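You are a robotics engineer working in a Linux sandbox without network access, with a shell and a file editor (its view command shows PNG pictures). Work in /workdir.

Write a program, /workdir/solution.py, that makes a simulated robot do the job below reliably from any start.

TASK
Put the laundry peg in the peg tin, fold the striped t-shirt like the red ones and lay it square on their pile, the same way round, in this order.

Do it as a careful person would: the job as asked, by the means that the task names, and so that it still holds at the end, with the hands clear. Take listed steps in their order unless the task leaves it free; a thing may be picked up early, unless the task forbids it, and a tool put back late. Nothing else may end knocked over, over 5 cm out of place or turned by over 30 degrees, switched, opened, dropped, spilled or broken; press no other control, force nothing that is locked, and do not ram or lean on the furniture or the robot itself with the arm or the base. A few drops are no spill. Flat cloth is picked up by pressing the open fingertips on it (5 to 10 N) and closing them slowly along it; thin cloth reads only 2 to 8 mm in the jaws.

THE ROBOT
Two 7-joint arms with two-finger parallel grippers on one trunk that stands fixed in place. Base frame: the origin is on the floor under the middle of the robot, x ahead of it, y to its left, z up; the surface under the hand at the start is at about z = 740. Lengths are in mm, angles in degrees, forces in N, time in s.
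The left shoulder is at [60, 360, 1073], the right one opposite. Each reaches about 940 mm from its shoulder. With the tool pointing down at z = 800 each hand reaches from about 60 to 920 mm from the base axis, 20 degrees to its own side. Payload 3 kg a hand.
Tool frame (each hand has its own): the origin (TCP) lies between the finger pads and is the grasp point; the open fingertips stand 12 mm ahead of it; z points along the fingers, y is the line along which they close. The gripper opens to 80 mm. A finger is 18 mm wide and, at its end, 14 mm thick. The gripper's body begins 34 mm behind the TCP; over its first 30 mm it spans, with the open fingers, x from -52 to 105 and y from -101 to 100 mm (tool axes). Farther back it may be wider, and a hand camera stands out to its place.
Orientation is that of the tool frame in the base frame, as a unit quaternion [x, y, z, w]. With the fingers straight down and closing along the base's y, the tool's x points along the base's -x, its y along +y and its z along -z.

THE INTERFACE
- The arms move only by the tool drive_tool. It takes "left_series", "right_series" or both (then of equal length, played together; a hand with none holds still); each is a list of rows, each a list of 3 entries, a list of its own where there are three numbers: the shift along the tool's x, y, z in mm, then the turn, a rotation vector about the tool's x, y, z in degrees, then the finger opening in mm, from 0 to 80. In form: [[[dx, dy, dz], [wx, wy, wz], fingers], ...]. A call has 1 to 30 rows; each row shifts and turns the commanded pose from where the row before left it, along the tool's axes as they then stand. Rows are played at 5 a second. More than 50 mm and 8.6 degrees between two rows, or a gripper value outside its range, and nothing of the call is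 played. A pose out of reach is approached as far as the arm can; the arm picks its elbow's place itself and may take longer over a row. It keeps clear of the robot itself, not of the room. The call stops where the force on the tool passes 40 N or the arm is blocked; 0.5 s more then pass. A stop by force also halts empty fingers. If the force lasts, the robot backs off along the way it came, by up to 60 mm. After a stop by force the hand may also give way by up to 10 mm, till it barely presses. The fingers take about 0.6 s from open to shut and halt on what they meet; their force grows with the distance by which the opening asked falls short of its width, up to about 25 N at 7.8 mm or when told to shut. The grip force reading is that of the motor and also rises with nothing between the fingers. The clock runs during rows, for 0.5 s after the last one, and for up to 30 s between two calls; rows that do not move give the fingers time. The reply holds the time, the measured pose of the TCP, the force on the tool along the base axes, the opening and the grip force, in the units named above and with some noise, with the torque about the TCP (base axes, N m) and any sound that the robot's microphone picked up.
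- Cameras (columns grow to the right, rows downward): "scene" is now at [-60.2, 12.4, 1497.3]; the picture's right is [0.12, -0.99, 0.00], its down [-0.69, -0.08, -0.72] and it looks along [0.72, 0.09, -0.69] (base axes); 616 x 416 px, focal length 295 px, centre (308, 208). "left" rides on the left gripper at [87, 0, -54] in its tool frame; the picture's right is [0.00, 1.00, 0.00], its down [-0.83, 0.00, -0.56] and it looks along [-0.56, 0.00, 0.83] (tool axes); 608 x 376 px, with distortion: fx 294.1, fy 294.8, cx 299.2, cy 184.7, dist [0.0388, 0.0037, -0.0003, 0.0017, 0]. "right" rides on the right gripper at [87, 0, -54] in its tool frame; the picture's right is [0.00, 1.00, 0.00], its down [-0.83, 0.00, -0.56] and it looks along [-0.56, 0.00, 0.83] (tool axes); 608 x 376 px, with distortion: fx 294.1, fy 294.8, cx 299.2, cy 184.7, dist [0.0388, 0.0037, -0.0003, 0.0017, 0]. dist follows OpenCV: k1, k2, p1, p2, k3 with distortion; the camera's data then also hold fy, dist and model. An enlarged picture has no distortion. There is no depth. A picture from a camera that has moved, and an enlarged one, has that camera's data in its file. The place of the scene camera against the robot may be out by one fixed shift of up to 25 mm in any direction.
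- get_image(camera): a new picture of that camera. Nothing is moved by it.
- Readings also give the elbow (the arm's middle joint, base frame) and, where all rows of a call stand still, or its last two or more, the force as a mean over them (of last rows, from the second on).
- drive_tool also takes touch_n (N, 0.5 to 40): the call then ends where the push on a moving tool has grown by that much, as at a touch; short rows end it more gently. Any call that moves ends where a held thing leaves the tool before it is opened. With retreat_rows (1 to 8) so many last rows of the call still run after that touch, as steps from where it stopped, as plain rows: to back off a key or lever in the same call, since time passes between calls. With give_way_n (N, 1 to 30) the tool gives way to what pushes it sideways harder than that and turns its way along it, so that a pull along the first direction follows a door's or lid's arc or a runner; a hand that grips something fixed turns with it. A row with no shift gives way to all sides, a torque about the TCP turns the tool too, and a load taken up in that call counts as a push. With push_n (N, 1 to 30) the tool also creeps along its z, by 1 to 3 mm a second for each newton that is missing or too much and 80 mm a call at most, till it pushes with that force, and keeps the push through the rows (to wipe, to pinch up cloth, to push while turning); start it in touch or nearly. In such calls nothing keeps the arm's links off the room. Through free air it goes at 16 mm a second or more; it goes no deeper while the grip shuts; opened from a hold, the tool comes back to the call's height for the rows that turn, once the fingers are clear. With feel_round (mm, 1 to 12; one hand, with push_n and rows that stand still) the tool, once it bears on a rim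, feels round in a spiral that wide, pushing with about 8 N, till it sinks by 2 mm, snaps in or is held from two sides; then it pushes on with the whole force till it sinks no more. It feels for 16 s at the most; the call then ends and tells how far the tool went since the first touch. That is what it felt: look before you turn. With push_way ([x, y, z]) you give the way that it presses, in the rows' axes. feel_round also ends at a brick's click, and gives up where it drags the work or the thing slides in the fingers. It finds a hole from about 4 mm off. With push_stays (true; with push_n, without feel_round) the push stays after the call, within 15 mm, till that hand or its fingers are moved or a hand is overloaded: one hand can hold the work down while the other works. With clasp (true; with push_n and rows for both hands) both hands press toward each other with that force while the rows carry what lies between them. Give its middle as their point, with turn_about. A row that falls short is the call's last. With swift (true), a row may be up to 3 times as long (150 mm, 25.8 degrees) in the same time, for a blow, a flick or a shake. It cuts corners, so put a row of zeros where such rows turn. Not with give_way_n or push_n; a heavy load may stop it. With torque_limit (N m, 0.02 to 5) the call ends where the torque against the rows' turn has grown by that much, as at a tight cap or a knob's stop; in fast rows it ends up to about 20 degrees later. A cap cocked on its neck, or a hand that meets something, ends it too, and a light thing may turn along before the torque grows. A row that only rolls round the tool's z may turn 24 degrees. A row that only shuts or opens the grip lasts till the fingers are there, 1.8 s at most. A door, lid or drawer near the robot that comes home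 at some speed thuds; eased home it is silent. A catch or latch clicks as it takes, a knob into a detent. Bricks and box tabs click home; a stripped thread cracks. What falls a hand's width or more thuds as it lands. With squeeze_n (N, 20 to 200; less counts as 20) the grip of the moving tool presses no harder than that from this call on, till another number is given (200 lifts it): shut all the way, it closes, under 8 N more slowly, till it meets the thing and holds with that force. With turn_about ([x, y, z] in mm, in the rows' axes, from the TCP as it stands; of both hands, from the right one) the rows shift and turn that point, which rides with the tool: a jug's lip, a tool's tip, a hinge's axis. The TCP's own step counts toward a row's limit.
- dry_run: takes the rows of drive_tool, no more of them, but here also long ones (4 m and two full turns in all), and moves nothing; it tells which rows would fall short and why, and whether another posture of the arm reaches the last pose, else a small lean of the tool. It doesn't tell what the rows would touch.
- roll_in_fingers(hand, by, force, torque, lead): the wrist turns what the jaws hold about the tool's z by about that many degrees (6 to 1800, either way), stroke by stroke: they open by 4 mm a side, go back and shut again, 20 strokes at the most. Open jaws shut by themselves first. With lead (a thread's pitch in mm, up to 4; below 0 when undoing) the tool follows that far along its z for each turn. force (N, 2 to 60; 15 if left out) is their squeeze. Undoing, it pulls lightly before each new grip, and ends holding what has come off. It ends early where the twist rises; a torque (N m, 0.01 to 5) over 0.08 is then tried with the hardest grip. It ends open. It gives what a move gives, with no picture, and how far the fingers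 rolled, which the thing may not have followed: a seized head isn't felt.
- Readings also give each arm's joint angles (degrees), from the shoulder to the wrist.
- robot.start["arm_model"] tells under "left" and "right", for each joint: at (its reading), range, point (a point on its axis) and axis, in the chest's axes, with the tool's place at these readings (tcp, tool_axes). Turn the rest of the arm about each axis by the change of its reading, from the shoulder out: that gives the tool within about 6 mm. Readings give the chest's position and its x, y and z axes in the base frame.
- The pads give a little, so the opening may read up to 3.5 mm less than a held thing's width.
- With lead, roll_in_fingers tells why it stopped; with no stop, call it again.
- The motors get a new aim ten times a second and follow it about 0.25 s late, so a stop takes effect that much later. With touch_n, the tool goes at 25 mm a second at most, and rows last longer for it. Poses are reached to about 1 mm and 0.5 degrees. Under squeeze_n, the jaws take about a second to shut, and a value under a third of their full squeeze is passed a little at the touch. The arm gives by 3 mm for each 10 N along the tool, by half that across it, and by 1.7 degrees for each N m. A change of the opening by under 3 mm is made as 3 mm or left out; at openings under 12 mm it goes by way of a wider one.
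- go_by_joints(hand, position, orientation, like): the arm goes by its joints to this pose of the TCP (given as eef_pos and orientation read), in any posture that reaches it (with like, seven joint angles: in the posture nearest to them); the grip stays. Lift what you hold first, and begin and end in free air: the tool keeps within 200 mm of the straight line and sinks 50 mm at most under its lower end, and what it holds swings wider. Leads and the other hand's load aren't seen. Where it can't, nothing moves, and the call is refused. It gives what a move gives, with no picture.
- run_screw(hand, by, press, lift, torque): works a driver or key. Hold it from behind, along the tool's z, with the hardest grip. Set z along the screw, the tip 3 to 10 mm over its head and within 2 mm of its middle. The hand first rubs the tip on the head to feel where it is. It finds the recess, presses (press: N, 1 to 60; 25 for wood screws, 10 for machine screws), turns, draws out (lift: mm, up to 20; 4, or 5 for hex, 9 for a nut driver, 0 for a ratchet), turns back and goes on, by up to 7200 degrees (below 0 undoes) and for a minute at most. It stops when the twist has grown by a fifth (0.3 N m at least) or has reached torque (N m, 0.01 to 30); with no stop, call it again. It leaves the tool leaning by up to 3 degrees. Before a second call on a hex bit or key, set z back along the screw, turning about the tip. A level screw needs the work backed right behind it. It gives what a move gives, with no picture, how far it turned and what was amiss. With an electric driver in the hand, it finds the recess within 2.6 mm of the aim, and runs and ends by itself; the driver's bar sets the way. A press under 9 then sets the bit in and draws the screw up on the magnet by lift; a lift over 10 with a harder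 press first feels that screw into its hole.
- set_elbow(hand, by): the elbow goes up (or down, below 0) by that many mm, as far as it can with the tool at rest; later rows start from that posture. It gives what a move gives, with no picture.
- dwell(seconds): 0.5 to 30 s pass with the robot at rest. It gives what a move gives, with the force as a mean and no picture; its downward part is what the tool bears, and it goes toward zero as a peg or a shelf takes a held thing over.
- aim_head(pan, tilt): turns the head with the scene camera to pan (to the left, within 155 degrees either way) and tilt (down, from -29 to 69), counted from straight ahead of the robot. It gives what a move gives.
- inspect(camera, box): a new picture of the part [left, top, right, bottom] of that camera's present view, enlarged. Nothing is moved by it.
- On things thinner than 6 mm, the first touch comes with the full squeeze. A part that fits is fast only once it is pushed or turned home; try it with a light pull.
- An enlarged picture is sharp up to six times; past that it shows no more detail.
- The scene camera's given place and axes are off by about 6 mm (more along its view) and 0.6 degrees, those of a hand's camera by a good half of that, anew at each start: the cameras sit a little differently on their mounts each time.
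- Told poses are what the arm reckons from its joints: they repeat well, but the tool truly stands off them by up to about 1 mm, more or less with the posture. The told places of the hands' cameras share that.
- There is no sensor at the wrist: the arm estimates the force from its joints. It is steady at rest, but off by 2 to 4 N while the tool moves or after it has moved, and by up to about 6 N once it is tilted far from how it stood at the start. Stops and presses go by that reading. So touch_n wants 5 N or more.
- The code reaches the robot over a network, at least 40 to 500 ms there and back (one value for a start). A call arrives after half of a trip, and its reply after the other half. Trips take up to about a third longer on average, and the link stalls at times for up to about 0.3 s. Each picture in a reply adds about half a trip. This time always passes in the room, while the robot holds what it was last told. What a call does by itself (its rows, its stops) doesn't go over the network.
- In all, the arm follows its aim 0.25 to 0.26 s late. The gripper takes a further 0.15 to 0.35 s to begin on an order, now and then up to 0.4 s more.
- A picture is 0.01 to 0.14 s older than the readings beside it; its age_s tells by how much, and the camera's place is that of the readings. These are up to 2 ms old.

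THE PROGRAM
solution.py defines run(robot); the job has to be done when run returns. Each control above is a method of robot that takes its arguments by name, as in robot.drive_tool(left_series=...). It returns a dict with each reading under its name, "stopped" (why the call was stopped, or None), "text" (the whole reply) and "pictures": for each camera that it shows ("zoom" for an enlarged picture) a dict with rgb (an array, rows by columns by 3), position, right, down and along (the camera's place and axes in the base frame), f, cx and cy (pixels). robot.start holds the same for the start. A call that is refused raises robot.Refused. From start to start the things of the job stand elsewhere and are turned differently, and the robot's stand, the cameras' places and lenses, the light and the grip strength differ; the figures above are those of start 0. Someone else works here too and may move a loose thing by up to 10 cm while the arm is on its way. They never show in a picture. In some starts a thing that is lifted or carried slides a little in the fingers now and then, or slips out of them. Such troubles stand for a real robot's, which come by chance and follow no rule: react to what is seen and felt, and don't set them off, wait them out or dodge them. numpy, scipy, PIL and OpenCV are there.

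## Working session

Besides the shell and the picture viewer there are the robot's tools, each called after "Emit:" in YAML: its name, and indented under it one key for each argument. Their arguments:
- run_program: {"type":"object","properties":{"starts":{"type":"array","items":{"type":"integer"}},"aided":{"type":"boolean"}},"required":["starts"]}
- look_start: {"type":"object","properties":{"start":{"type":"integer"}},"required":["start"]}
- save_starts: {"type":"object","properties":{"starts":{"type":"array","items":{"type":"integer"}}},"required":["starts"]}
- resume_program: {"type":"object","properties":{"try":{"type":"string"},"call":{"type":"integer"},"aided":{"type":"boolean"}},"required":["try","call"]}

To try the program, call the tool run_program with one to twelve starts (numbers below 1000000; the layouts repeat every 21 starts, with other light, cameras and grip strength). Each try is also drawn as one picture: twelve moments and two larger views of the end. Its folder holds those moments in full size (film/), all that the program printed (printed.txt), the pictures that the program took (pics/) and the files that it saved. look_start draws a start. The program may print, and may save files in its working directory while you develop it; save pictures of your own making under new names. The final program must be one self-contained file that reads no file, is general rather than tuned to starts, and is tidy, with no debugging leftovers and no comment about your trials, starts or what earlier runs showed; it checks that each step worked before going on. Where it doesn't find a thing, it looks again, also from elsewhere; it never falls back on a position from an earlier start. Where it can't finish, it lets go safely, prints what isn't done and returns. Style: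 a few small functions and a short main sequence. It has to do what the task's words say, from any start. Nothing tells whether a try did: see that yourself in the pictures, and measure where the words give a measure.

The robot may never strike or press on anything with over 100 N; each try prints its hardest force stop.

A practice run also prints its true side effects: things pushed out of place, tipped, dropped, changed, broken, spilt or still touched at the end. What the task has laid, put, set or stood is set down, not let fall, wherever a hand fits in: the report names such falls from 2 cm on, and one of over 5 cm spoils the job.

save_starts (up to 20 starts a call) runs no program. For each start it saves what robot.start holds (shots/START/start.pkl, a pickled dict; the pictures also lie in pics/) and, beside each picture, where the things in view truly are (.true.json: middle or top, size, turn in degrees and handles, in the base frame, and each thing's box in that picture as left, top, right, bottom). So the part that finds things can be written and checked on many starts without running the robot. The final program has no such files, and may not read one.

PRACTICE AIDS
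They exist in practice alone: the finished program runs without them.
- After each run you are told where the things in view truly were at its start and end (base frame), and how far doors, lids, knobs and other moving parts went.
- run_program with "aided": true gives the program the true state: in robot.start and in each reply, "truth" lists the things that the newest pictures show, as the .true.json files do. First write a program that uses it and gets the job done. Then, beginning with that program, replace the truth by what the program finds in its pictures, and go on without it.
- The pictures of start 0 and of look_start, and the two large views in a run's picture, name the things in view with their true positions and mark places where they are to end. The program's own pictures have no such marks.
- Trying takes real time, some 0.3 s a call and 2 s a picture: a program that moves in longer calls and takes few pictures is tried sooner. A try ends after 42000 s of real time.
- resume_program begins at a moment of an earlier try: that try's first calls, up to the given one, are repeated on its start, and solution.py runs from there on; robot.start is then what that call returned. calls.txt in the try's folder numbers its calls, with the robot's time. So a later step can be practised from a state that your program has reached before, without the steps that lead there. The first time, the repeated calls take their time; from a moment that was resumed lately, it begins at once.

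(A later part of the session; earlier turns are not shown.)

```bash
cd /workdir; python3 -c "
import json,numpy as np
for i in range(24):
    for t in json.load(open(f'shots/{i}/pics/000_scene.true.json'))['things']:
        if t['name']=='striped t-shirt':
            c=np.array(t['centre']);o=np.array(t['own_corners'])-c;n=np.array(t['neck'])-c
            a=np.degrees(np.arctan2(o[3,1],o[3,0]))
            th=np.radians(-a);R=np.array([[np.cos(th),-np.sin(th)],[np.sin(th),np.cos(th)]])
            print(i,c,round(a),(o[:,:2]@R.T).round().tolist(),(R@n[:2]).round())
"
python3 -c "
import pickle,numpy as np,cv2,json
ims=[]
for i in [0,1,2,3,4,5,6,7,8,9,10,18]:
  s=pickle.load(open(f'shots/{i}/start.pkl','rb'))
  for c in ['left','right']:
    im=s['pictures'][c]['rgb'][:,:,::-1].copy()
    im=cv2.resize(im,(456,282))
    cv2.putText(im,str(i)+c,(10,30),0,1,(0,0,255),2)
    ims.append(im)
cv2.imwrite(f'pics/m2.png',np.vstack([np.hstack(ims[r*4:r*4+4]) for r in range(6)]))
"
```

```text
0 [801. 102. 762.] 116 [[-4.0, 56.0], [4.0, -5.0], [-70.0, -8.0], [123.0, 0.0]] [ 17. -55.]
1 [721. -50. 762.] 110 [[-3.0, 55.0], [4.0, -6.0], [-69.0, -8.0], [123.0, -0.0]] [ 17. -55.]
2 [708. -57. 762.] 92 [[-4.0, 55.0], [4.0, -6.0], [-69.0, -9.0], [123.0, -0.0]] [ 16. -56.]
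3 [737.  79. 762.] 126 [[-4.0, 55.0], [4.0, -7.0], [-69.0, -9.0], [123.0, -0.0]] [ 16. -56.]
4 [689.  44. 762.] 102 [[-4.0, 55.0], [4.0, -6.0], [-69.0, -8.0], [124.0, 0.0]] [ 17. -56.]
5 [782. -70. 762.] 101 [[-3.0, 56.0], [4.0, -6.0], [-69.0, -9.0], [123.0, -0.0]] [ 17. -55.]
6 [731.  33. 763.] 88 [[-4.0, 58.0], [3.0, -6.0], [-71.0, -7.0], [123.0, -0.0]] [ 15. -55.]
7 [735.   8. 762.] 128 [[-3.0, 55.0], [4.0, -6.0], [-69.0, -9.0], [124.0, 0.0]] [ 17. -55.]
8 [ 753. -155.  762.] 116 [[-4.0, 56.0], [4.0, -5.0], [-69.0, -7.0], [123.0, -0.0]] [ 16. -54.]
9 [702. -75. 762.] 114 [[-5.0, 56.0], [4.0, -6.0], [-70.0, -9.0], [123.0, -0.0]] [ 16. -55.]
10 [762.  -1. 762.] 135 [[-3.0, 55.0], [4.0, -6.0], [-69.0, -9.0], [124.0, 0.0]] [ 17. -56.]
11 [686.   9. 762.] 127 [[-3.0, 56.0], [4.0, -6.0], [-69.0, -9.0], [124.0, 0.0]] [ 17. -55.]
12 [ 686. -159.  762.] 110 [[-4.0, 56.0], [3.0, -5.0], [-70.0, -8.0], [122.0, -0.0]] [ 16. -55.]
13 [767.  52. 762.] 110 [[-3.0, 55.0], [4.0, -6.0], [-69.0, -8.0], [123.0, -0.0]] [ 17. -55.]
14 [722.  32. 762.] 114 [[-4.0, 55.0], [4.0, -6.0], [-70.0, -9.0], [123.0, -0.0]] [ 17. -56.]
15 [737. -70. 762.] 131 [[-4.0, 55.0], [4.0, -6.0], [-70.0, -9.0], [123.0, -0.0]] [ 17. -55.]
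16 [692.  27. 762.] 111 [[-3.0, 56.0], [4.0, -6.0], [-69.0, -8.0], [123.0, 0.0]] [ 16. -55.]
17 [ 777. -111.  762.] 109 [[-4.0, 55.0], [3.0, -6.0], [-70.0, -8.0], [122.0, -0.0]] [ 16. -56.]
18 [ 599. -465.  762.] 49 [[-4.0, 55.0], [4.0, -6.0], [-69.0, -9.0], [123.0, 0.0]] [ 17. -56.]
19 [781. 111. 762.] 102 [[-4.0, 55.0], [4.0, -6.0], [-69.0, -9.0], [124.0, -0.0]] [ 17. -56.]
20 [ 798. -118.  762.] 113 [[-4.0, 55.0], [4.0, -6.0], [-69.0, -9.0], [123.0, -0.0]] [ 16. -55.]
21 [801. 102. 762.] 116 [[-4.0, 56.0], [4.0, -5.0], [-70.0, -8.0], [123.0, 0.0]] [ 17. -55.]
22 [721. -49. 762.] 110 [[-4.0, 56.0], [3.0, -5.0], [-70.0, -8.0], [123.0, -0.0]] [ 16. -55.]
23 [708. -58. 762.] 92 [[-3.0, 55.0], [5.0, -6.0], [-69.0, -10.0], [123.0, -0.0]] [ 17. -56.]
```

View /workdir/pics/m2.png

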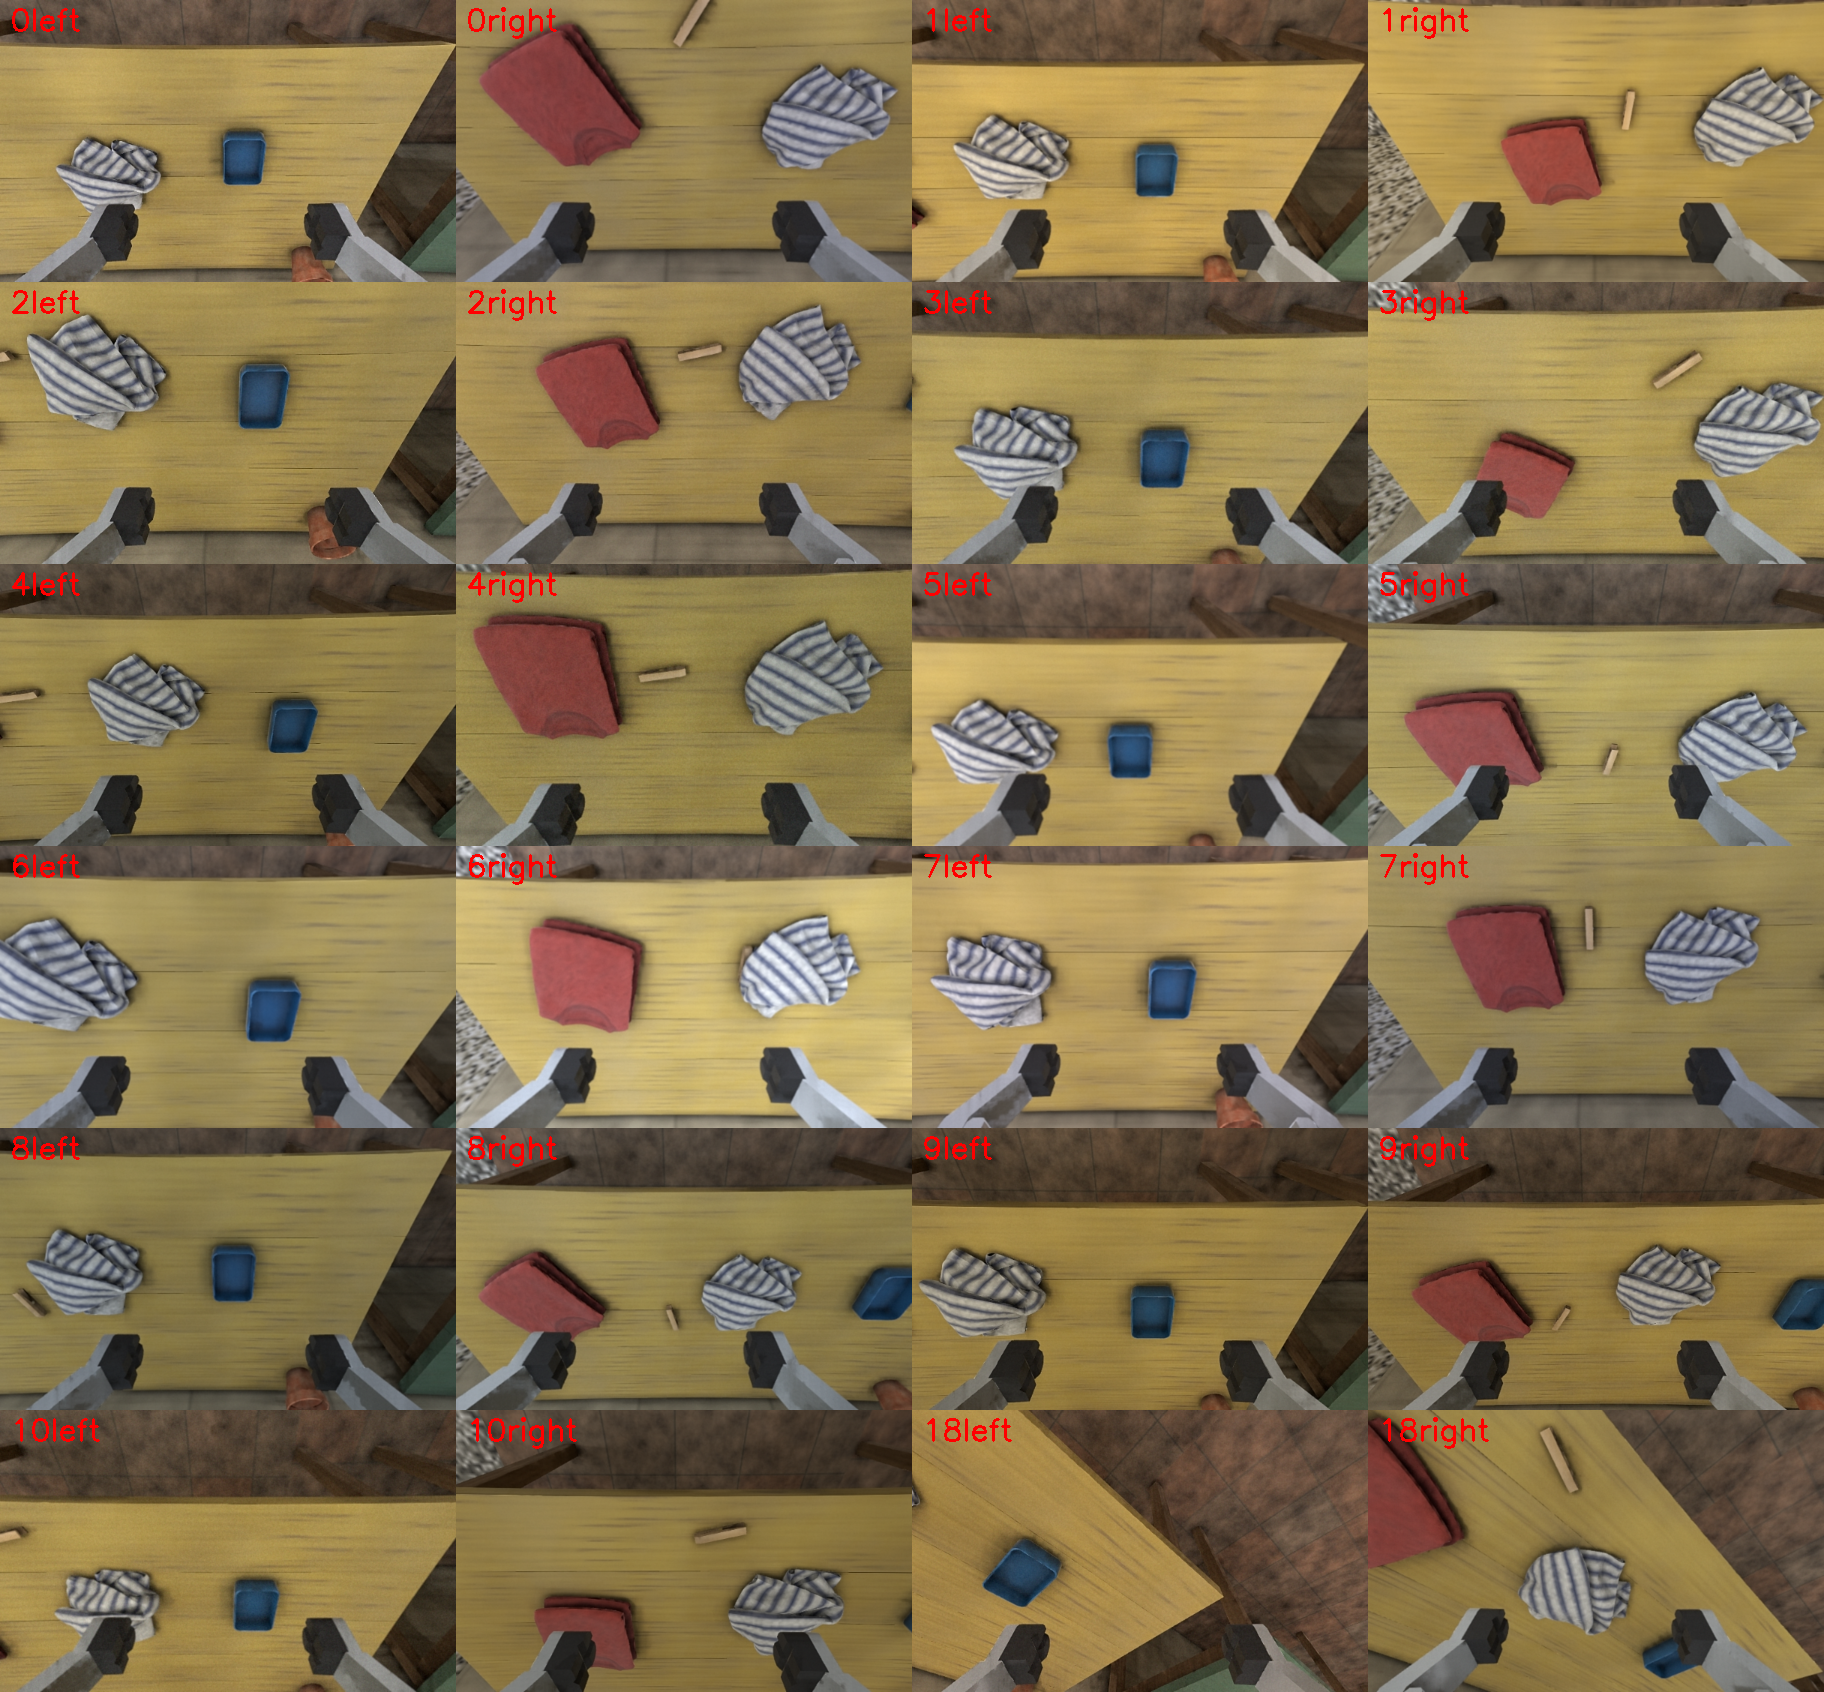

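Emit:
look_start:
  start: 6

```text
time_s: 0.0
left_eef_pos: [603.8, 308.7, 1020.7]
left_orientation: [0.0, 1.0, 0.0, 0.0]
left_contact_force: [0.0, 0.0, 0.0]
left_moment: [0.0, 0.0, 0.0]
left_width: 80.0
left_grasp_force: 0.0
left_joint angles: [5.4, 2.8, 0.0, 122.8, 0.0, 54.4, 5.4]
left_elbow: [158.2, 351.1, 1385.0]
right_eef_pos: [594.9, -175.4, 1062.3]
right_orientation: [0.001, 1.0, 0.0, 0.001]
right_contact_force: [0.0, 0.0, 0.0]
right_moment: [0.0, 0.0, 0.0]
right_width: 80.0
right_grasp_force: 0.0
right_joint angles: [14.3, 3.6, 4.9, 115.5, -0.3, 60.9, 19.3]
right_elbow: [157.0, -328.1, 1382.9]
chest position: [-0.0, -0.0, 1073.0]
chest axes: [[1.0, -0.0004, 0.0], [0.0004, 1.0, 0.0], [0.0, 0.0, 1.0]]
head pan, tilt: [4.6, 43.8]
pictures: runs/003_start6/pics/000_scene.png, runs/003_start6/pics/000_right.png, runs/003_start6/pics/000_left.png
```

```bash
mkdir -p /workdir/dev && cd /workdir && cat > dev/base.py <<'EOF'
import numpy as np
import cv2
import pickle, time
from scipy.spatial.transform import Rotation as Rot

TABLE = 740.0
def down(yaw=0.0, lean=None):
    """Tool pointing down, turned by yaw about the vertical."""
    R = Rot.from_euler('z', yaw, degrees=True) * Rot.from_quat([0, 1, 0, 0])
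    return R if lean is None else Rot.from_rotvec(lean, degrees=True) * R

class Bot:
    def __init__(s, robot):
        s.r = robot; s.last = dict(robot.start); s.n = 0
        s.grip = {h: float(np.clip(robot.start[h + '_width'], 0, 80)) for h in ('left', 'right')}
        for h in s.grip: s.grip[h] = 0.0 if s.grip[h] < 15 else 80.0 if s.grip[h] > 75 else s.grip[h]
    def note(s, rep):
        for k, v in rep.items():
            if k != 'pictures': s.last[k] = v
        return rep
    def pos(s, h): return np.array(s.last[h + '_eef_pos'], float)
    def rot(s, h): return Rot.from_quat(s.last[h + '_orientation'])
    def rows(s, h, poses, grips):
        p, R = s.pos(h), s.rot(h); out = []
        for (q, Q), g in zip(poses, grips):
            out.append([R.inv().apply(q - p).tolist(), (R.inv() * Q).as_rotvec(degrees=True).tolist(), float(g)])
            p, R = q, Q
        return out
    def play(s, paths, grips=None, **kw):
        n = len(next(iter(paths.values()))); rep = None
        for i in range(0, n, 30):
            args = {}
            for h, path in paths.items():
                g = grips[h][i:i + 30] if grips and h in grips else [s.grip[h]] * 30
                args[h + '_series'] = s.rows(h, path[i:i + 30], g)
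                s.grip[h] = args[h + '_series'][-1][2]
            rep = s.note(s.r.drive_tool(**args, **kw))
            if rep['stopped']: print('stopped:', rep['stopped']); break
        return rep
    def go(s, step=45, turn=8, grip=None, hold=0, **kw):
        """kw: left/right = list of (pos, rot) waypoints."""
        goals = {h: kw.pop(h) for h in ('left', 'right') if h in kw}
        goals = {h: g if isinstance(g, list) else [g] for h, g in goals.items()}
        cur = {h: (s.pos(h), s.rot(h)) for h in goals}; paths = {h: [] for h in goals}
        for k in range(len(next(iter(goals.values())))):
            nxt = {h: (np.array(goals[h][k][0], float), goals[h][k][1] if goals[h][k][1] is not None else cur[h][1]) for h in goals}
            n = max(int(np.ceil(max(np.linalg.norm(nxt[h][0] - cur[h][0]) / step, np.degrees((cur[h][1].inv() * nxt[h][1]).magnitude()) / turn, 1e-3))) for h in goals)
            for h in goals:
                v = (cur[h][1].inv() * nxt[h][1]).as_rotvec()
                for t in np.arange(1, n + 1) / n:
                    paths[h].append((cur[h][0] + t * (nxt[h][0] - cur[h][0]), cur[h][1] * Rot.from_rotvec(v * t)))
            cur = nxt
        for h in goals:
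            paths[h] += [paths[h][-1]] * hold
            if grip is not None: s.grip[h] = float(grip)
        return s.play(paths, **kw)
    def fingers(s, hands, widths, **kw):
        paths = {h: [(s.pos(h), s.rot(h))] * len(widths) for h in hands}
        return s.play(paths, {h: widths for h in hands}, **kw)
    def pic(s, cam, box=None, name=None):
        rep = s.r.get_image(camera=cam) if box is None else s.r.inspect(camera=cam, box=box)
        s.note(rep); p = rep['pictures'][cam if box is None else 'zoom']
        if name: pickle.dump((p, rep.get('truth')), open(name + '.pkl', 'wb'))
        return p
    def say(s, tag=''):
        L = s.last
        print(tag, 't', L['time_s'], 'real', round(time.time() - T0), *[(h[0], L[h + '_eef_pos'], L[h + '_contact_force'], L[h + '_width'], L[h + '_grasp_force']) for h in ('left', 'right')])
T0 = time.time()
def shirt(rep):
    for t in (rep.get('truth') or {}).get('things', []) if isinstance(rep.get('truth'), dict) else rep.get('truth') or []:
        if t['name'].startswith('striped'): return t
def project(p, X):
    d = np.asarray(X, float) - p['position']
    x, y, z = d @ p['right'], d @ p['down'], d @ p['along']
    x, y = x / z, y / z
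    if 'dist' in p:
        k1, k2, p1, p2, k3 = p['dist']; r2 = x * x + y * y; g = 1 + k1 * r2 + k2 * r2 ** 2 + k3 * r2 ** 3
        x, y = x * g + 2 * p1 * x * y + p2 * (r2 + 2 * x * x), y * g + p1 * (r2 + 2 * y * y) + 2 * p2 * x * y
    return np.stack([p['cx'] + p['f'] * x, p['cy'] + p.get('fy', p['f']) * y], -1)
def zoom_at(b, cam_pic, X, half, cam='scene', name=None):
    u, v = project(cam_pic, X); H, W = cam_pic['rgb'].shape[:2]
    box = [int(max(0, u - half * 1.4)), int(max(0, v - half)), int(min(W, u + half * 1.4)), int(min(H, v + half))]
    return b.pic(cam, box, name)
EOF
cat > dev/e1.py <<'EOF'
def run(robot):
    b = Bot(robot)
    print(robot.start.get('truth'))
    t = shirt(robot.start); c = np.array(t['centre'])
    sc = robot.start['pictures']['scene']
    rep = b.go(left=([450, 450, 1100], down()), right=([450, -400, 1100], down())); print(rep.keys()); print(rep['text']); b.say()
    zoom_at(b, sc, c, 30, name='heap_scene'); b.say()
    zoom_at(b, sc, [763, -341, 771], 35, name='pile_scene')
    # camera straight down
    R = down(0, [0, 34, 0])
    b.go(left=(np.array([c[0], c[1], 1010]) - R.apply([87, 0, -54]), R)); b.say()
    p = b.pic('left', name='heap_top'); print({k: v for k, v in p.items() if k != 'rgb'})
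    p = b.pic('left', [150, 50, 450, 320], name='heap_topz'); print({k: v if k != 'rgb' else v.shape for k, v in p.items()})
    b.go(right=(np.array([763, -341, 1030]) - R.apply([87, 0, -54]), R)); b.say()
    b.pic('right', [130, 0, 470, 376], name='pile_topz')
    o = np.array(t['own_corners'][3]); g = o + (c - o) / np.linalg.norm(c - o) * 15
    b.go(right=([450, -400, 1100], down()), left=([g[0], g[1], 850], down(20)), grip=50); b.say()
    b.go(left=([g[0], g[1], 760], None)); b.say()
    rep = b.fingers(['left'], [50] * 5, push_n=7); b.say(); print(rep['text'])
    rep = b.fingers(['left'], [45, 40, 35, 30, 25, 20, 15, 10, 5, 0, 0, 0], push_n=7); b.say(); print(rep['text'])
    b.pic('left')
    for z in (850, 1000, 1150, 1300):
        b.go(left=([g[0], g[1], z], None), step=30); b.say()
        p = b.pic('scene'); 
    b.go(left=([620, 100, 1350], None), step=30, hold=5); b.say()
    p = b.pic('scene', name='hang'); zoom_at(b, p, [620, 100, 1080], 130, name='hangz'); b.say()
EOF
cat dev/base.py dev/e1.py > solution.py
```

```text
(no output)
```

Emit:
run_program:
  starts: [0]
  aided: true

```text
start 0: the program ran to its end; ended at 39 s after 24 calls; force stops 0; side effects: yd tee is still touched; picture: runs/004_start0/film.png
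truly, at the start (base frame, mm): laundry peg middle [622.0, -131.0, 748.0], turned -34.0 degrees; tin top [740.0, 400.0, 744.0], turned 0.0 degrees; striped t-shirt middle [801.0, 102.0, 762.0], its own corners (two of the hem, then the upper outer ends) [[752.0, 74.0, 743.0], [804.0, 108.0, 742.0], [839.0, 43.0, 741.0], [747.0, 212.0, 742.0]], the middle of its top edge [843.0, 141.0, 742.0], 22% lying open; folded red t-shirt middle [763.0, -341.0, 771.0], turned -64.0 degrees; folded red t-shirt middle [760.0, -341.0, 750.0], turned -67.0 degrees; peg tin middle [740.0, 400.0, 757.0], turned 0.0 degrees
truly, at the end (base frame, mm): laundry peg middle [622.0, -131.0, 748.0], turned -34.0 degrees; tin top [740.0, 400.0, 744.0], turned 0.0 degrees; striped t-shirt middle [632.0, 95.0, 1192.0], its own corners (two of the hem, then the upper outer ends) [[580.0, 93.0, 1173.0], [622.0, 134.0, 1093.0], [648.0, 40.0, 1013.0], [545.0, 55.0, 1176.0]], the middle of its top edge [681.0, 176.0, 1088.0], 14% lying open
15, 0.15]
left_width: 49.9
left_grasp_force: 0.1
left_joint angles: [13.2, 53.2, -0.2, 84.2, 0.5, 41.8, 32.8]
left_elbow: [355.1, 290.8, 1196.0]
right_eef_pos: [449.7, -399.6, 1100.2]
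right_orientation: [0.0, 1.0, -0.003, -0.001]
right_contact_force: [0.8, 1.2, 1.6]
right_mean force: [0.69, 1.19, 1.55]
right_moment: [-0.22, 0.24, 0.06]
right_width: 50.0
right_grasp_force: 0.1
right_joint angles: [1.0, -29.0, -5.9, 143.0, -3.6, 65.9, -2.8]
right_elbow: [-21.0, -370.3, 1389.1]
left joints allow a turn about the tool's z of: [270.0, -100.0]
chest position: [-0.2, 0.2, 1072.9]
chest axes: [[1.0, 0.0, 0.0002], [0.0, 1.0, 0.0], [-0.0002, 0.0, 1.0]]
head pan, tilt: [6.8, 43.9]
 t 25.8 real 290 ('l', [754.3, 198.0, 763.6], [0.7, -2.4, 7.0], 5.9, 4.5) ('r', [449.8, -399.7, 1100.1], [0.7, 1.0, 1.5], 50.0, 0.0)
time_s: 25.8
left_eef_pos: [754.3, 198.0, 763.6]
left_orientation: [-0.17, 0.985, -0.003, 0.002]
left_contact_force: [0.7, -2.4, 7.0]
left_mean force: [0.22, -2.31, 7.1]
left_moment: [0.25, 0.0, 0.15]
left_width: 5.9
left_grasp_force: 4.5
left_joint angles: [13.2, 53.2, -0.1, 84.0, 0.5, 42.4, 32.4]
left_elbow: [355.1, 290.8, 1196.0]
right_eef_pos: [449.8, -399.7, 1100.1]
right_orientation: [0.0, 1.0, -0.003, -0.001]
right_contact_force: [0.7, 1.0, 1.5]
right_mean force: [0.78, 1.15, 1.56]
right_moment: [-0.2, 0.22, 0.06]
right_width: 50.0
right_grasp_force: 0.0
right_joint angles: [1.0, -29.0, -5.9, 143.0, -3.6, 65.9, -2.8]
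right_elbow: [-21.0, -370.3, 1389.1]
left joints allow a turn about the tool's z of: [270.0, -100.0]
chest position: [-0.1, 0.1, 1072.9]
chest axes: [[1.0, 0.0, 0.0001], [0.0, 1.0, 0.0001], [-0.0001, -0.0001, 1.0]]
head pan, tilt: [6.8, 43.9]
 t 28.7 real 340 ('l', [752.9, 198.7, 846.3], [1.9, -0.4, -0.1], 2.9, 24.9) ('r', [449.9, -399.6, 1100.1], [0.8, 0.9, 1.4], 50.0, 0.1)
 t 31.0 real 383 ('l', [752.9, 198.0, 1000.2], [-1.2, -1.4, -0.2], 2.9, 24.9) ('r', [450.1, -399.6, 1100.0], [0.4, 1.4, 1.2], 50.0, 0.1)
 t 33.1 real 424 ('l', [752.9, 198.1, 1150.5], [-0.7, -1.7, -0.5], 2.9, 25.1) ('r', [450.1, -399.6, 1100.0], [0.8, 1.5, 0.2], 50.0, 0.1)
 t 34.8 real 459 ('l', [751.8, 197.8, 1227.7], [1.3, -1.1, -0.1], 2.9, 25.2) ('r', [449.8, -399.8, 1100.1], [0.6, 1.3, 0.7], 50.0, 0.2)
 t 38.4 real 519 ('l', [620.7, 99.8, 1348.9], [0.2, -0.1, 0.2], 2.9, 25.1) ('r', [449.9, -399.6, 1100.1], [0.3, 1.4, 1.0], 50.0, 0.1)
 t 38.4 real 528 ('l', [620.7, 99.8, 1348.9], [0.2, -0.1, 0.2], 2.9, 25.1) ('r', [449.9, -399.6, 1100.1], [0.3, 1.4, 1.0], 50.0, 0.1)
```

```bash
cd /workdir; ls runs/004_start0 runs/004_start0/*/; cat runs/004_start0/calls.txt; head -c 6000 runs/004_start0/printed.txt
```

```text
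runs/004_start0:
calls.txt
film
film.png
hang.pkl
hangz.pkl
heap_scene.pkl
heap_top.pkl
heap_topz.pkl
pics
pile_scene.pkl
pile_topz.pkl
printed.txt
solution.py

runs/004_start0/film/:
00_0s.png
01_6s.png
02_14s.png
03_14s.png
04_26s.png
05_29s.png
06_31s.png
07_33s.png
08_35s.png
09_35s.png
10_39s.png
11_39s.png

runs/004_start0/pics/:
000_left.json
000_left.png
000_right.json
000_right.png
000_scene.json
000_scene.png
002_zoom.json
002_zoom.png
003_zoom.json
003_zoom.png
006_left.json
006_left.png
007_zoom.json
007_zoom.png
009_zoom.json
009_zoom.png
016_left.json
016_left.png
018_scene.json
018_scene.png
020_scene.json
020_scene.png
022_scene.json
022_scene.png
024_scene.json
024_scene.png
026_scene.json
026_scene.png
027_zoom.json
027_zoom.png
1 2.3 s drive_tool
2 2.6 s inspect
3 2.9 s inspect
4 6.2 s drive_tool
5 6.4 s get_image
6 6.8 s inspect
7 9.8 s drive_tool
8 10.0 s inspect
9 13.9 s drive_tool
10 15.1 s drive_tool
11 16.8 s drive_tool
12 25.8 s drive_tool
13 26.0 s get_image
14 28.7 s drive_tool
15 28.9 s get_image
16 31.0 s drive_tool
17 31.2 s get_image
18 33.1 s drive_tool
19 33.3 s get_image
20 34.8 s drive_tool
21 35.1 s get_image
22 38.4 s drive_tool
23 38.7 s get_image
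24 39.0 s inspect
[{'name': 'laundry peg', 'centre': [622.0, -131.0, 748.0], 'size': [80.0, 13.0, 17.0], 'yaw': -34.0, 'tilt': 0, 'foot_top_z': [740.0, 757.0]}, {'name': 'tin', 'top': [740.0, 400.0, 744.0], 'size': [119.0, 79.0], 'yaw': 0.0}, {'name': 'striped t-shirt', 'centre': [801.0, 102.0, 762.0], 'corners': [[812.0, 7.0, 756.0], [904.0, 142.0, 750.0], [735.0, 213.0, 745.0], [692.0, 75.0, 755.0]], 'top_z': 805.0, 'own_corners': [[752.0, 74.0, 743.0], [804.0, 108.0, 742.0], [839.0, 43.0, 741.0], [747.0, 212.0, 742.0]], 'lies_open': 0.22, 'neck': [843.0, 141.0, 742.0]}, {'name': 'folded red t-shirt', 'centre': [763.0, -341.0, 771.0], 'size': [189.0, 229.0, 21.0], 'yaw': -64.0, 'tilt': 0, 'foot_top_z': [761.0, 782.0]}, {'name': 'folded red t-shirt', 'centre': [760.0, -341.0, 750.0], 'size': [189.0, 229.0, 21.0], 'yaw': -67.0, 'tilt': 0, 'foot_top_z': [738.0, 762.0]}, {'name': 'peg tin', 'centre': [740.0, 400.0, 757.0], 'size': [125.0, 85.0, 35.0], 'yaw': 0.0, 'tilt': 0, 'foot_top_z': [740.0, 775.0]}]
dict_keys(['stopped', 'text', 'time_s', 'left_eef_pos', 'left_orientation', 'left_contact_force', 'left_moment', 'left_width', 'left_grasp_force', 'left_joint angles', 'left_elbow', 'right_eef_pos', 'right_orientation', 'right_contact_force', 'right_moment', 'right_width', 'right_grasp_force', 'right_joint angles', 'right_elbow', "left joints allow a turn about the tool's z of", "right joints allow a turn about the tool's z of", 'chest position', 'chest axes', 'head pan, tilt', 'truth', 'pictures'])
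time_s: 2.3
left_eef_pos: [449.2, 450.3, 1099.5]
left_orientation: [0.001, 1.0, -0.001, 0.0]
left_contact_force: [1.3, -1.0, 0.2]
left_moment: [0.31, 0.1, -0.02]
left_width: 79.9
left_grasp_force: 0.1
left_joint angles: [-4.8, -27.6, -7.5, 141.9, -3.7, 65.6, -10.0]
left_elbow: [-14.9, 364.1, 1391.0]
right_eef_pos: [449.5, -400.4, 1099.7]
right_orientation: [0.0, 1.0, 0.002, 0.001]
right_contact_force: [1.1, 2.6, 1.9]
right_moment: [-0.36, 0.19, 0.0]
right_width: 79.9
right_grasp_force: 0.1
right_joint angles: [2.7, -29.2, -7.8, 143.2, -4.0, 65.8, -2.5]
right_elbow: [-21.8, -374.9, 1388.9]
left joints allow a turn about the tool's z of: [250.0, -190.0]
right joints allow a turn about the tool's z of: [180.0, -260.0]
chest position: [0.2, 0.3, 1072.9]
chest axes: [[1.0, -0.0001, -0.0002], [0.0001, 1.0, -0.0001], [0.0002, 0.0001, 1.0]]
head pan, tilt: [6.8, 43.9]
 t 2.3 real 6 ('l', [449.2, 450.3, 1099.5], [1.3, -1.0, 0.2], 79.9, 0.1) ('r', [449.5, -400.4, 1099.7], [1.1, 2.6, 1.9], 79.9, 0.1)
 t 2.3 real 8 ('l', [449.2, 450.3, 1099.5], [1.3, -1.0, 0.2], 79.9, 0.1) ('r', [449.5, -400.4, 1099.7], [1.1, 2.6, 1.9], 79.9, 0.1)
 t 6.2 real 17 ('l', [743.5, 191.7, 962.5], [-0.5, -1.0, 1.0], 79.9, 0.1) ('r', [450.2, -399.8, 1099.6], [-1.2, 0.3, 0.7], 79.9, 0.0)
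{'position': array([ 688.7,  192. , 1048. ]), 'right': array([-0.0022,  1.    ,  0.001 ]), 'down': array([0.9885, 0.002 , 0.1511]), 'along': array([ 0.1511,  0.0013, -0.9885]), 'f': 294.1, 'cx': 299.2, 'cy': 184.7, 'fy': 294.8, 'dist': array([ 0.0388,  0.0037, -0.0003,  0.0017,  0.    ]), 'model': 'radial', 'age_s': 0.131}
{'position': array([ 688.6,  192.2, 1048. ]), 'right': array([-2.4e-03,  1.0e+00,  9.0e-04]), 'down': array([0.9886, 0.0022, 0.1505]), 'along': array([ 0.1505,  0.0012, -0.9886]), 'f': 415.6, 'cx': 303.3, 'cy': 188.2, 'age_s': 0.136, 'rgb': (378, 608, 3)}
 t 9.8 real 27 ('l', [743.1, 192.2, 962.9], [1.2, -0.4, 0.3], 79.9, 0.1) ('r', [748.4, -349.9, 962.3], [-1.3, 3.4, -1.1], 79.9, 0.1)
 t 13.9 real 37 ('l', [754.0, 199.0, 849.5], [0.8, -0.7, 2.2], 50.0, 0.0) ('r', [449.7, -399.7, 1099.9], [1.0, -0.1, 1.5], 50.0, 0.0)
 t 15.1 real 48 ('l', [754.0, 198.6, 762.9], [1.1, -0.5, 5.7], 50.0, 0.0) ('r', [449.2, -399.8, 1100.2], [1.1, 0.7, 2.2], 50.0, 0.0)
 t 16.8 real 93 ('l', [754.6, 198.6, 763.0], [-0.4, 0.5, 6.9], 49.9, 0.1) ('r', [449.7, -399.6, 1100.2], [0.8, 1.2, 1.6], 50.0, 0.1)
time_s: 16.8
left_eef_pos: [754.6, 198.6, 763.0]
left_orientation: [-0.175, 0.985, -0.004, 0.005]
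left_contact_force: [-0.4, 0.5, 6.9]
left_mean force: [-0.21, 0.4, 6.8]
left_moment: [-0.07, -0.15, 0.15]
left_width: 49.9
left_grasp_force: 0.1
left_joint angles: [13.2, 53.2, -0.2, 84.2, 0.5, 41.8, 32.8]
left_elbow: [355.1, 290.8, 1196.0]
right_eef_pos: [449.7, -399.6, 1100.2]
right_orientation: [0.0, 1.0, -0.003, -0.001]
right_contact_force: [0.8, 1.2, 1.6]
right_mean force: [0.69, 1.19, 1.55]
right_moment: [-0.22, 0.24, 0.06]
right_width: 50.0
right_grasp_force: 0.1
right_joint angles: [1.0, -29.0, -5.9, 143.0, -3.6, 65.9, -2.8]
right_elbow: [-21.0, -370.3, 1389.1]
left joints allow a turn about the tool's z of: [270.0, -100.0]
chest position: [-0.2, 0.2, 1072.9]
chest axes: [[1.0, 0.0, 0.0002], [0.0, 1.0, 0.0], [-0.0002, 0.0, 1.0]]
head pan, tilt: [6.8, 43.9]
 t 25.8 real 290 ('l', [754.3, 198.0, 763.6], [0.7, -2.4, 7.0], 5.9, 4.5) ('r', [449.8, -399.7, 1100.1], [0.7, 1.0, 1.5], 50.0, 0.0)
time_s: 25.8
left_eef_pos: [754.3, 198.0, 763.6]
left_orientation: [-0.17, 0.985, -0.003, 0.002]
left_contact_force: [0.7, -2.4, 7.0]
left_mean force: [0.22, -2.31, 7.1]
left_moment: [0.25, 0.0, 0.15]
left_width: 5.9
left_grasp_force: 4.5
left_joint angles: [13.2, 53.2, -0.1, 84.0, 0.5, 42.4, 32.4]
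left_elbow: [355.1, 290.8, 1196.0]
right_eef_pos: [449.8, -399.7, 1100.1]
right_orientation: [0.0, 1.0, -0.003, -0.001]
right_contact_force: [0.7, 1.0, 1.5]
right_mean force: [0.78, 1.15, 1.56]
right_moment: [-0.2, 0.22, 0.06]
right_width: 50.0
right_grasp_force: 0.0
right_joint angles: [1.0, -29.0, -5.9, 143.0, -3.6, 65.9, -2.8]
right_elbow: [-21.0, -370.3, 1389.1]
left joints allow a turn about the tool's z of: [270.0, -100.0]
chest position: [-0.1, 0.1, 1072.9]
chest axes: [[1.0, 0.0, 0.0001], [0.0, 1.0, 0.0001], [-0.0001, -0.0001, 1.0]]
head pan, tilt: [6.8, 43.9]
 t 28.7 real 340 ('l', [752.9, 198.7, 846.3], [1.9, -0.4, -0.1], 2.9, 24.9) ('r', [449.9, -399.6, 1100.1], [0.8, 0.9, 1.4], 50.0, 0.1)
 t 31.0 real 383 ('l', [752.9, 198.0, 1000.2], [-1.2, -1.4, -0.2], 2.9, 24.9) ('r', [450.1, -3
```

View /workdir/runs/004_start0/film.png

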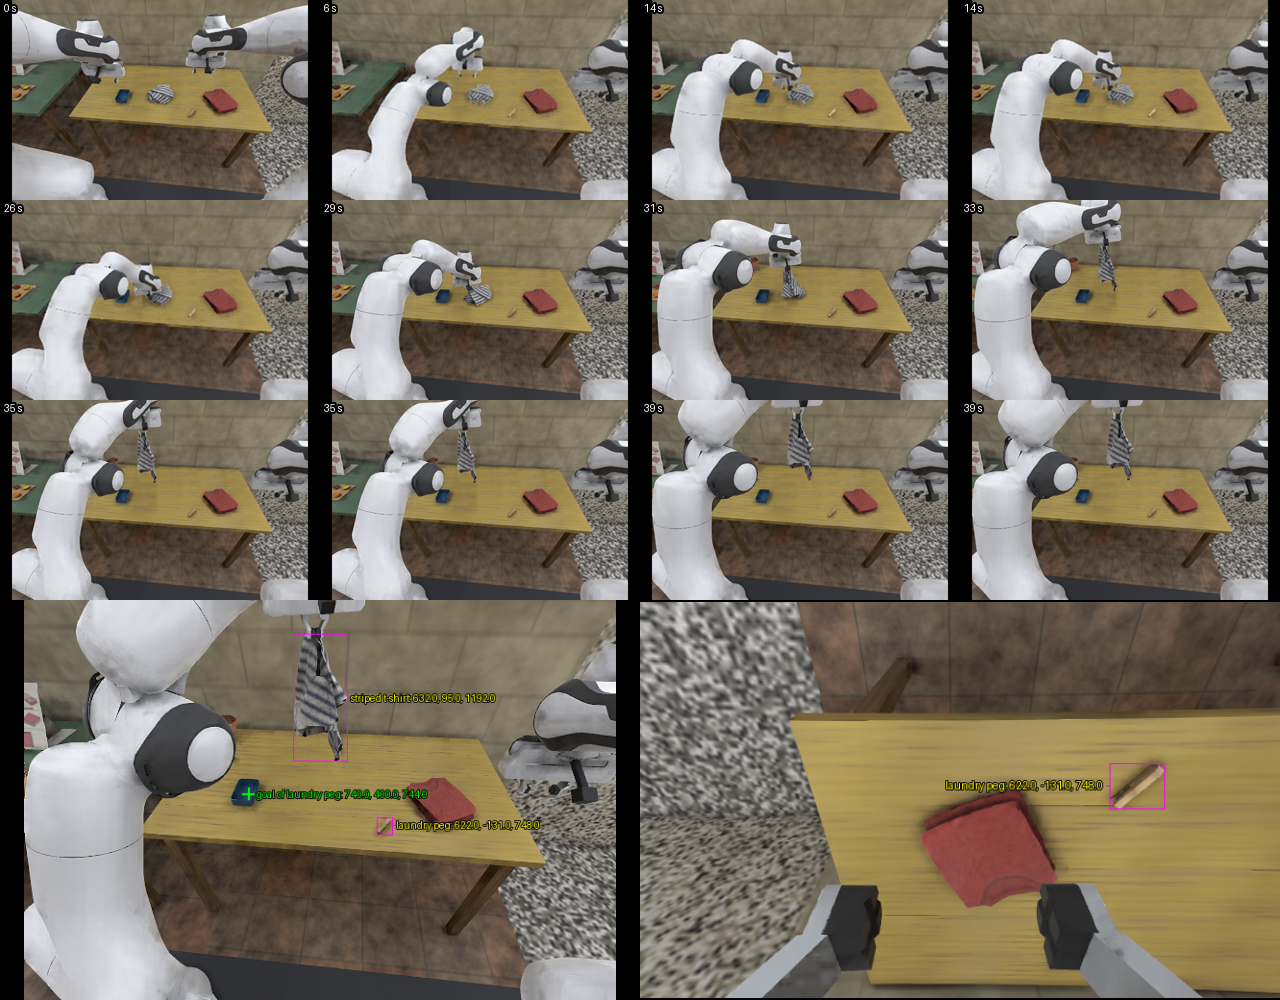

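```bash
cd /workdir; cat > dev/mont.py <<'EOF'
import sys,cv2,numpy as np,os
def mont(files,out,cols=3,w=616,h=416,labels=None):
    ims=[]
    for i,f in enumerate(files):
        im=cv2.imread(f) if isinstance(f,str) else f.copy()
        s=min(w/im.shape[1],h/im.shape[0]); im=cv2.resize(im,None,fx=s,fy=s,interpolation=cv2.INTER_CUBIC if s>1 else cv2.INTER_AREA)
        c=np.zeros((h,w,3),np.uint8); c[:im.shape[0],:im.shape[1]]=im[:h,:w]
        lab=labels[i] if labels else (os.path.basename(f)[:-4] if isinstance(f,str) else '')
        cv2.putText(c,lab,(5,18),0,0.55,(0,0,255),2); ims.append(c)
    while len(ims)%cols: ims.append(np.zeros((h,w,3),np.uint8))
    cv2.imwrite(out,np.vstack([np.hstack(ims[i:i+cols]) for i in range(0,len(ims),cols)]))
if __name__=='__main__':
    mont(sys.argv[4:],'/workdir/pics/'+sys.argv[1]+'.png',int(sys.argv[2]),int(sys.argv[3]),int(int(sys.argv[3])*0.675))
EOF
P=runs/004_start0/pics; python3 dev/mont.py a 2 900 $P/002_zoom.png $P/003_zoom.png $P/007_zoom.png $P/009_zoom.png $P/016_left.png $P/027_zoom.png
```

```text
(no output)
```

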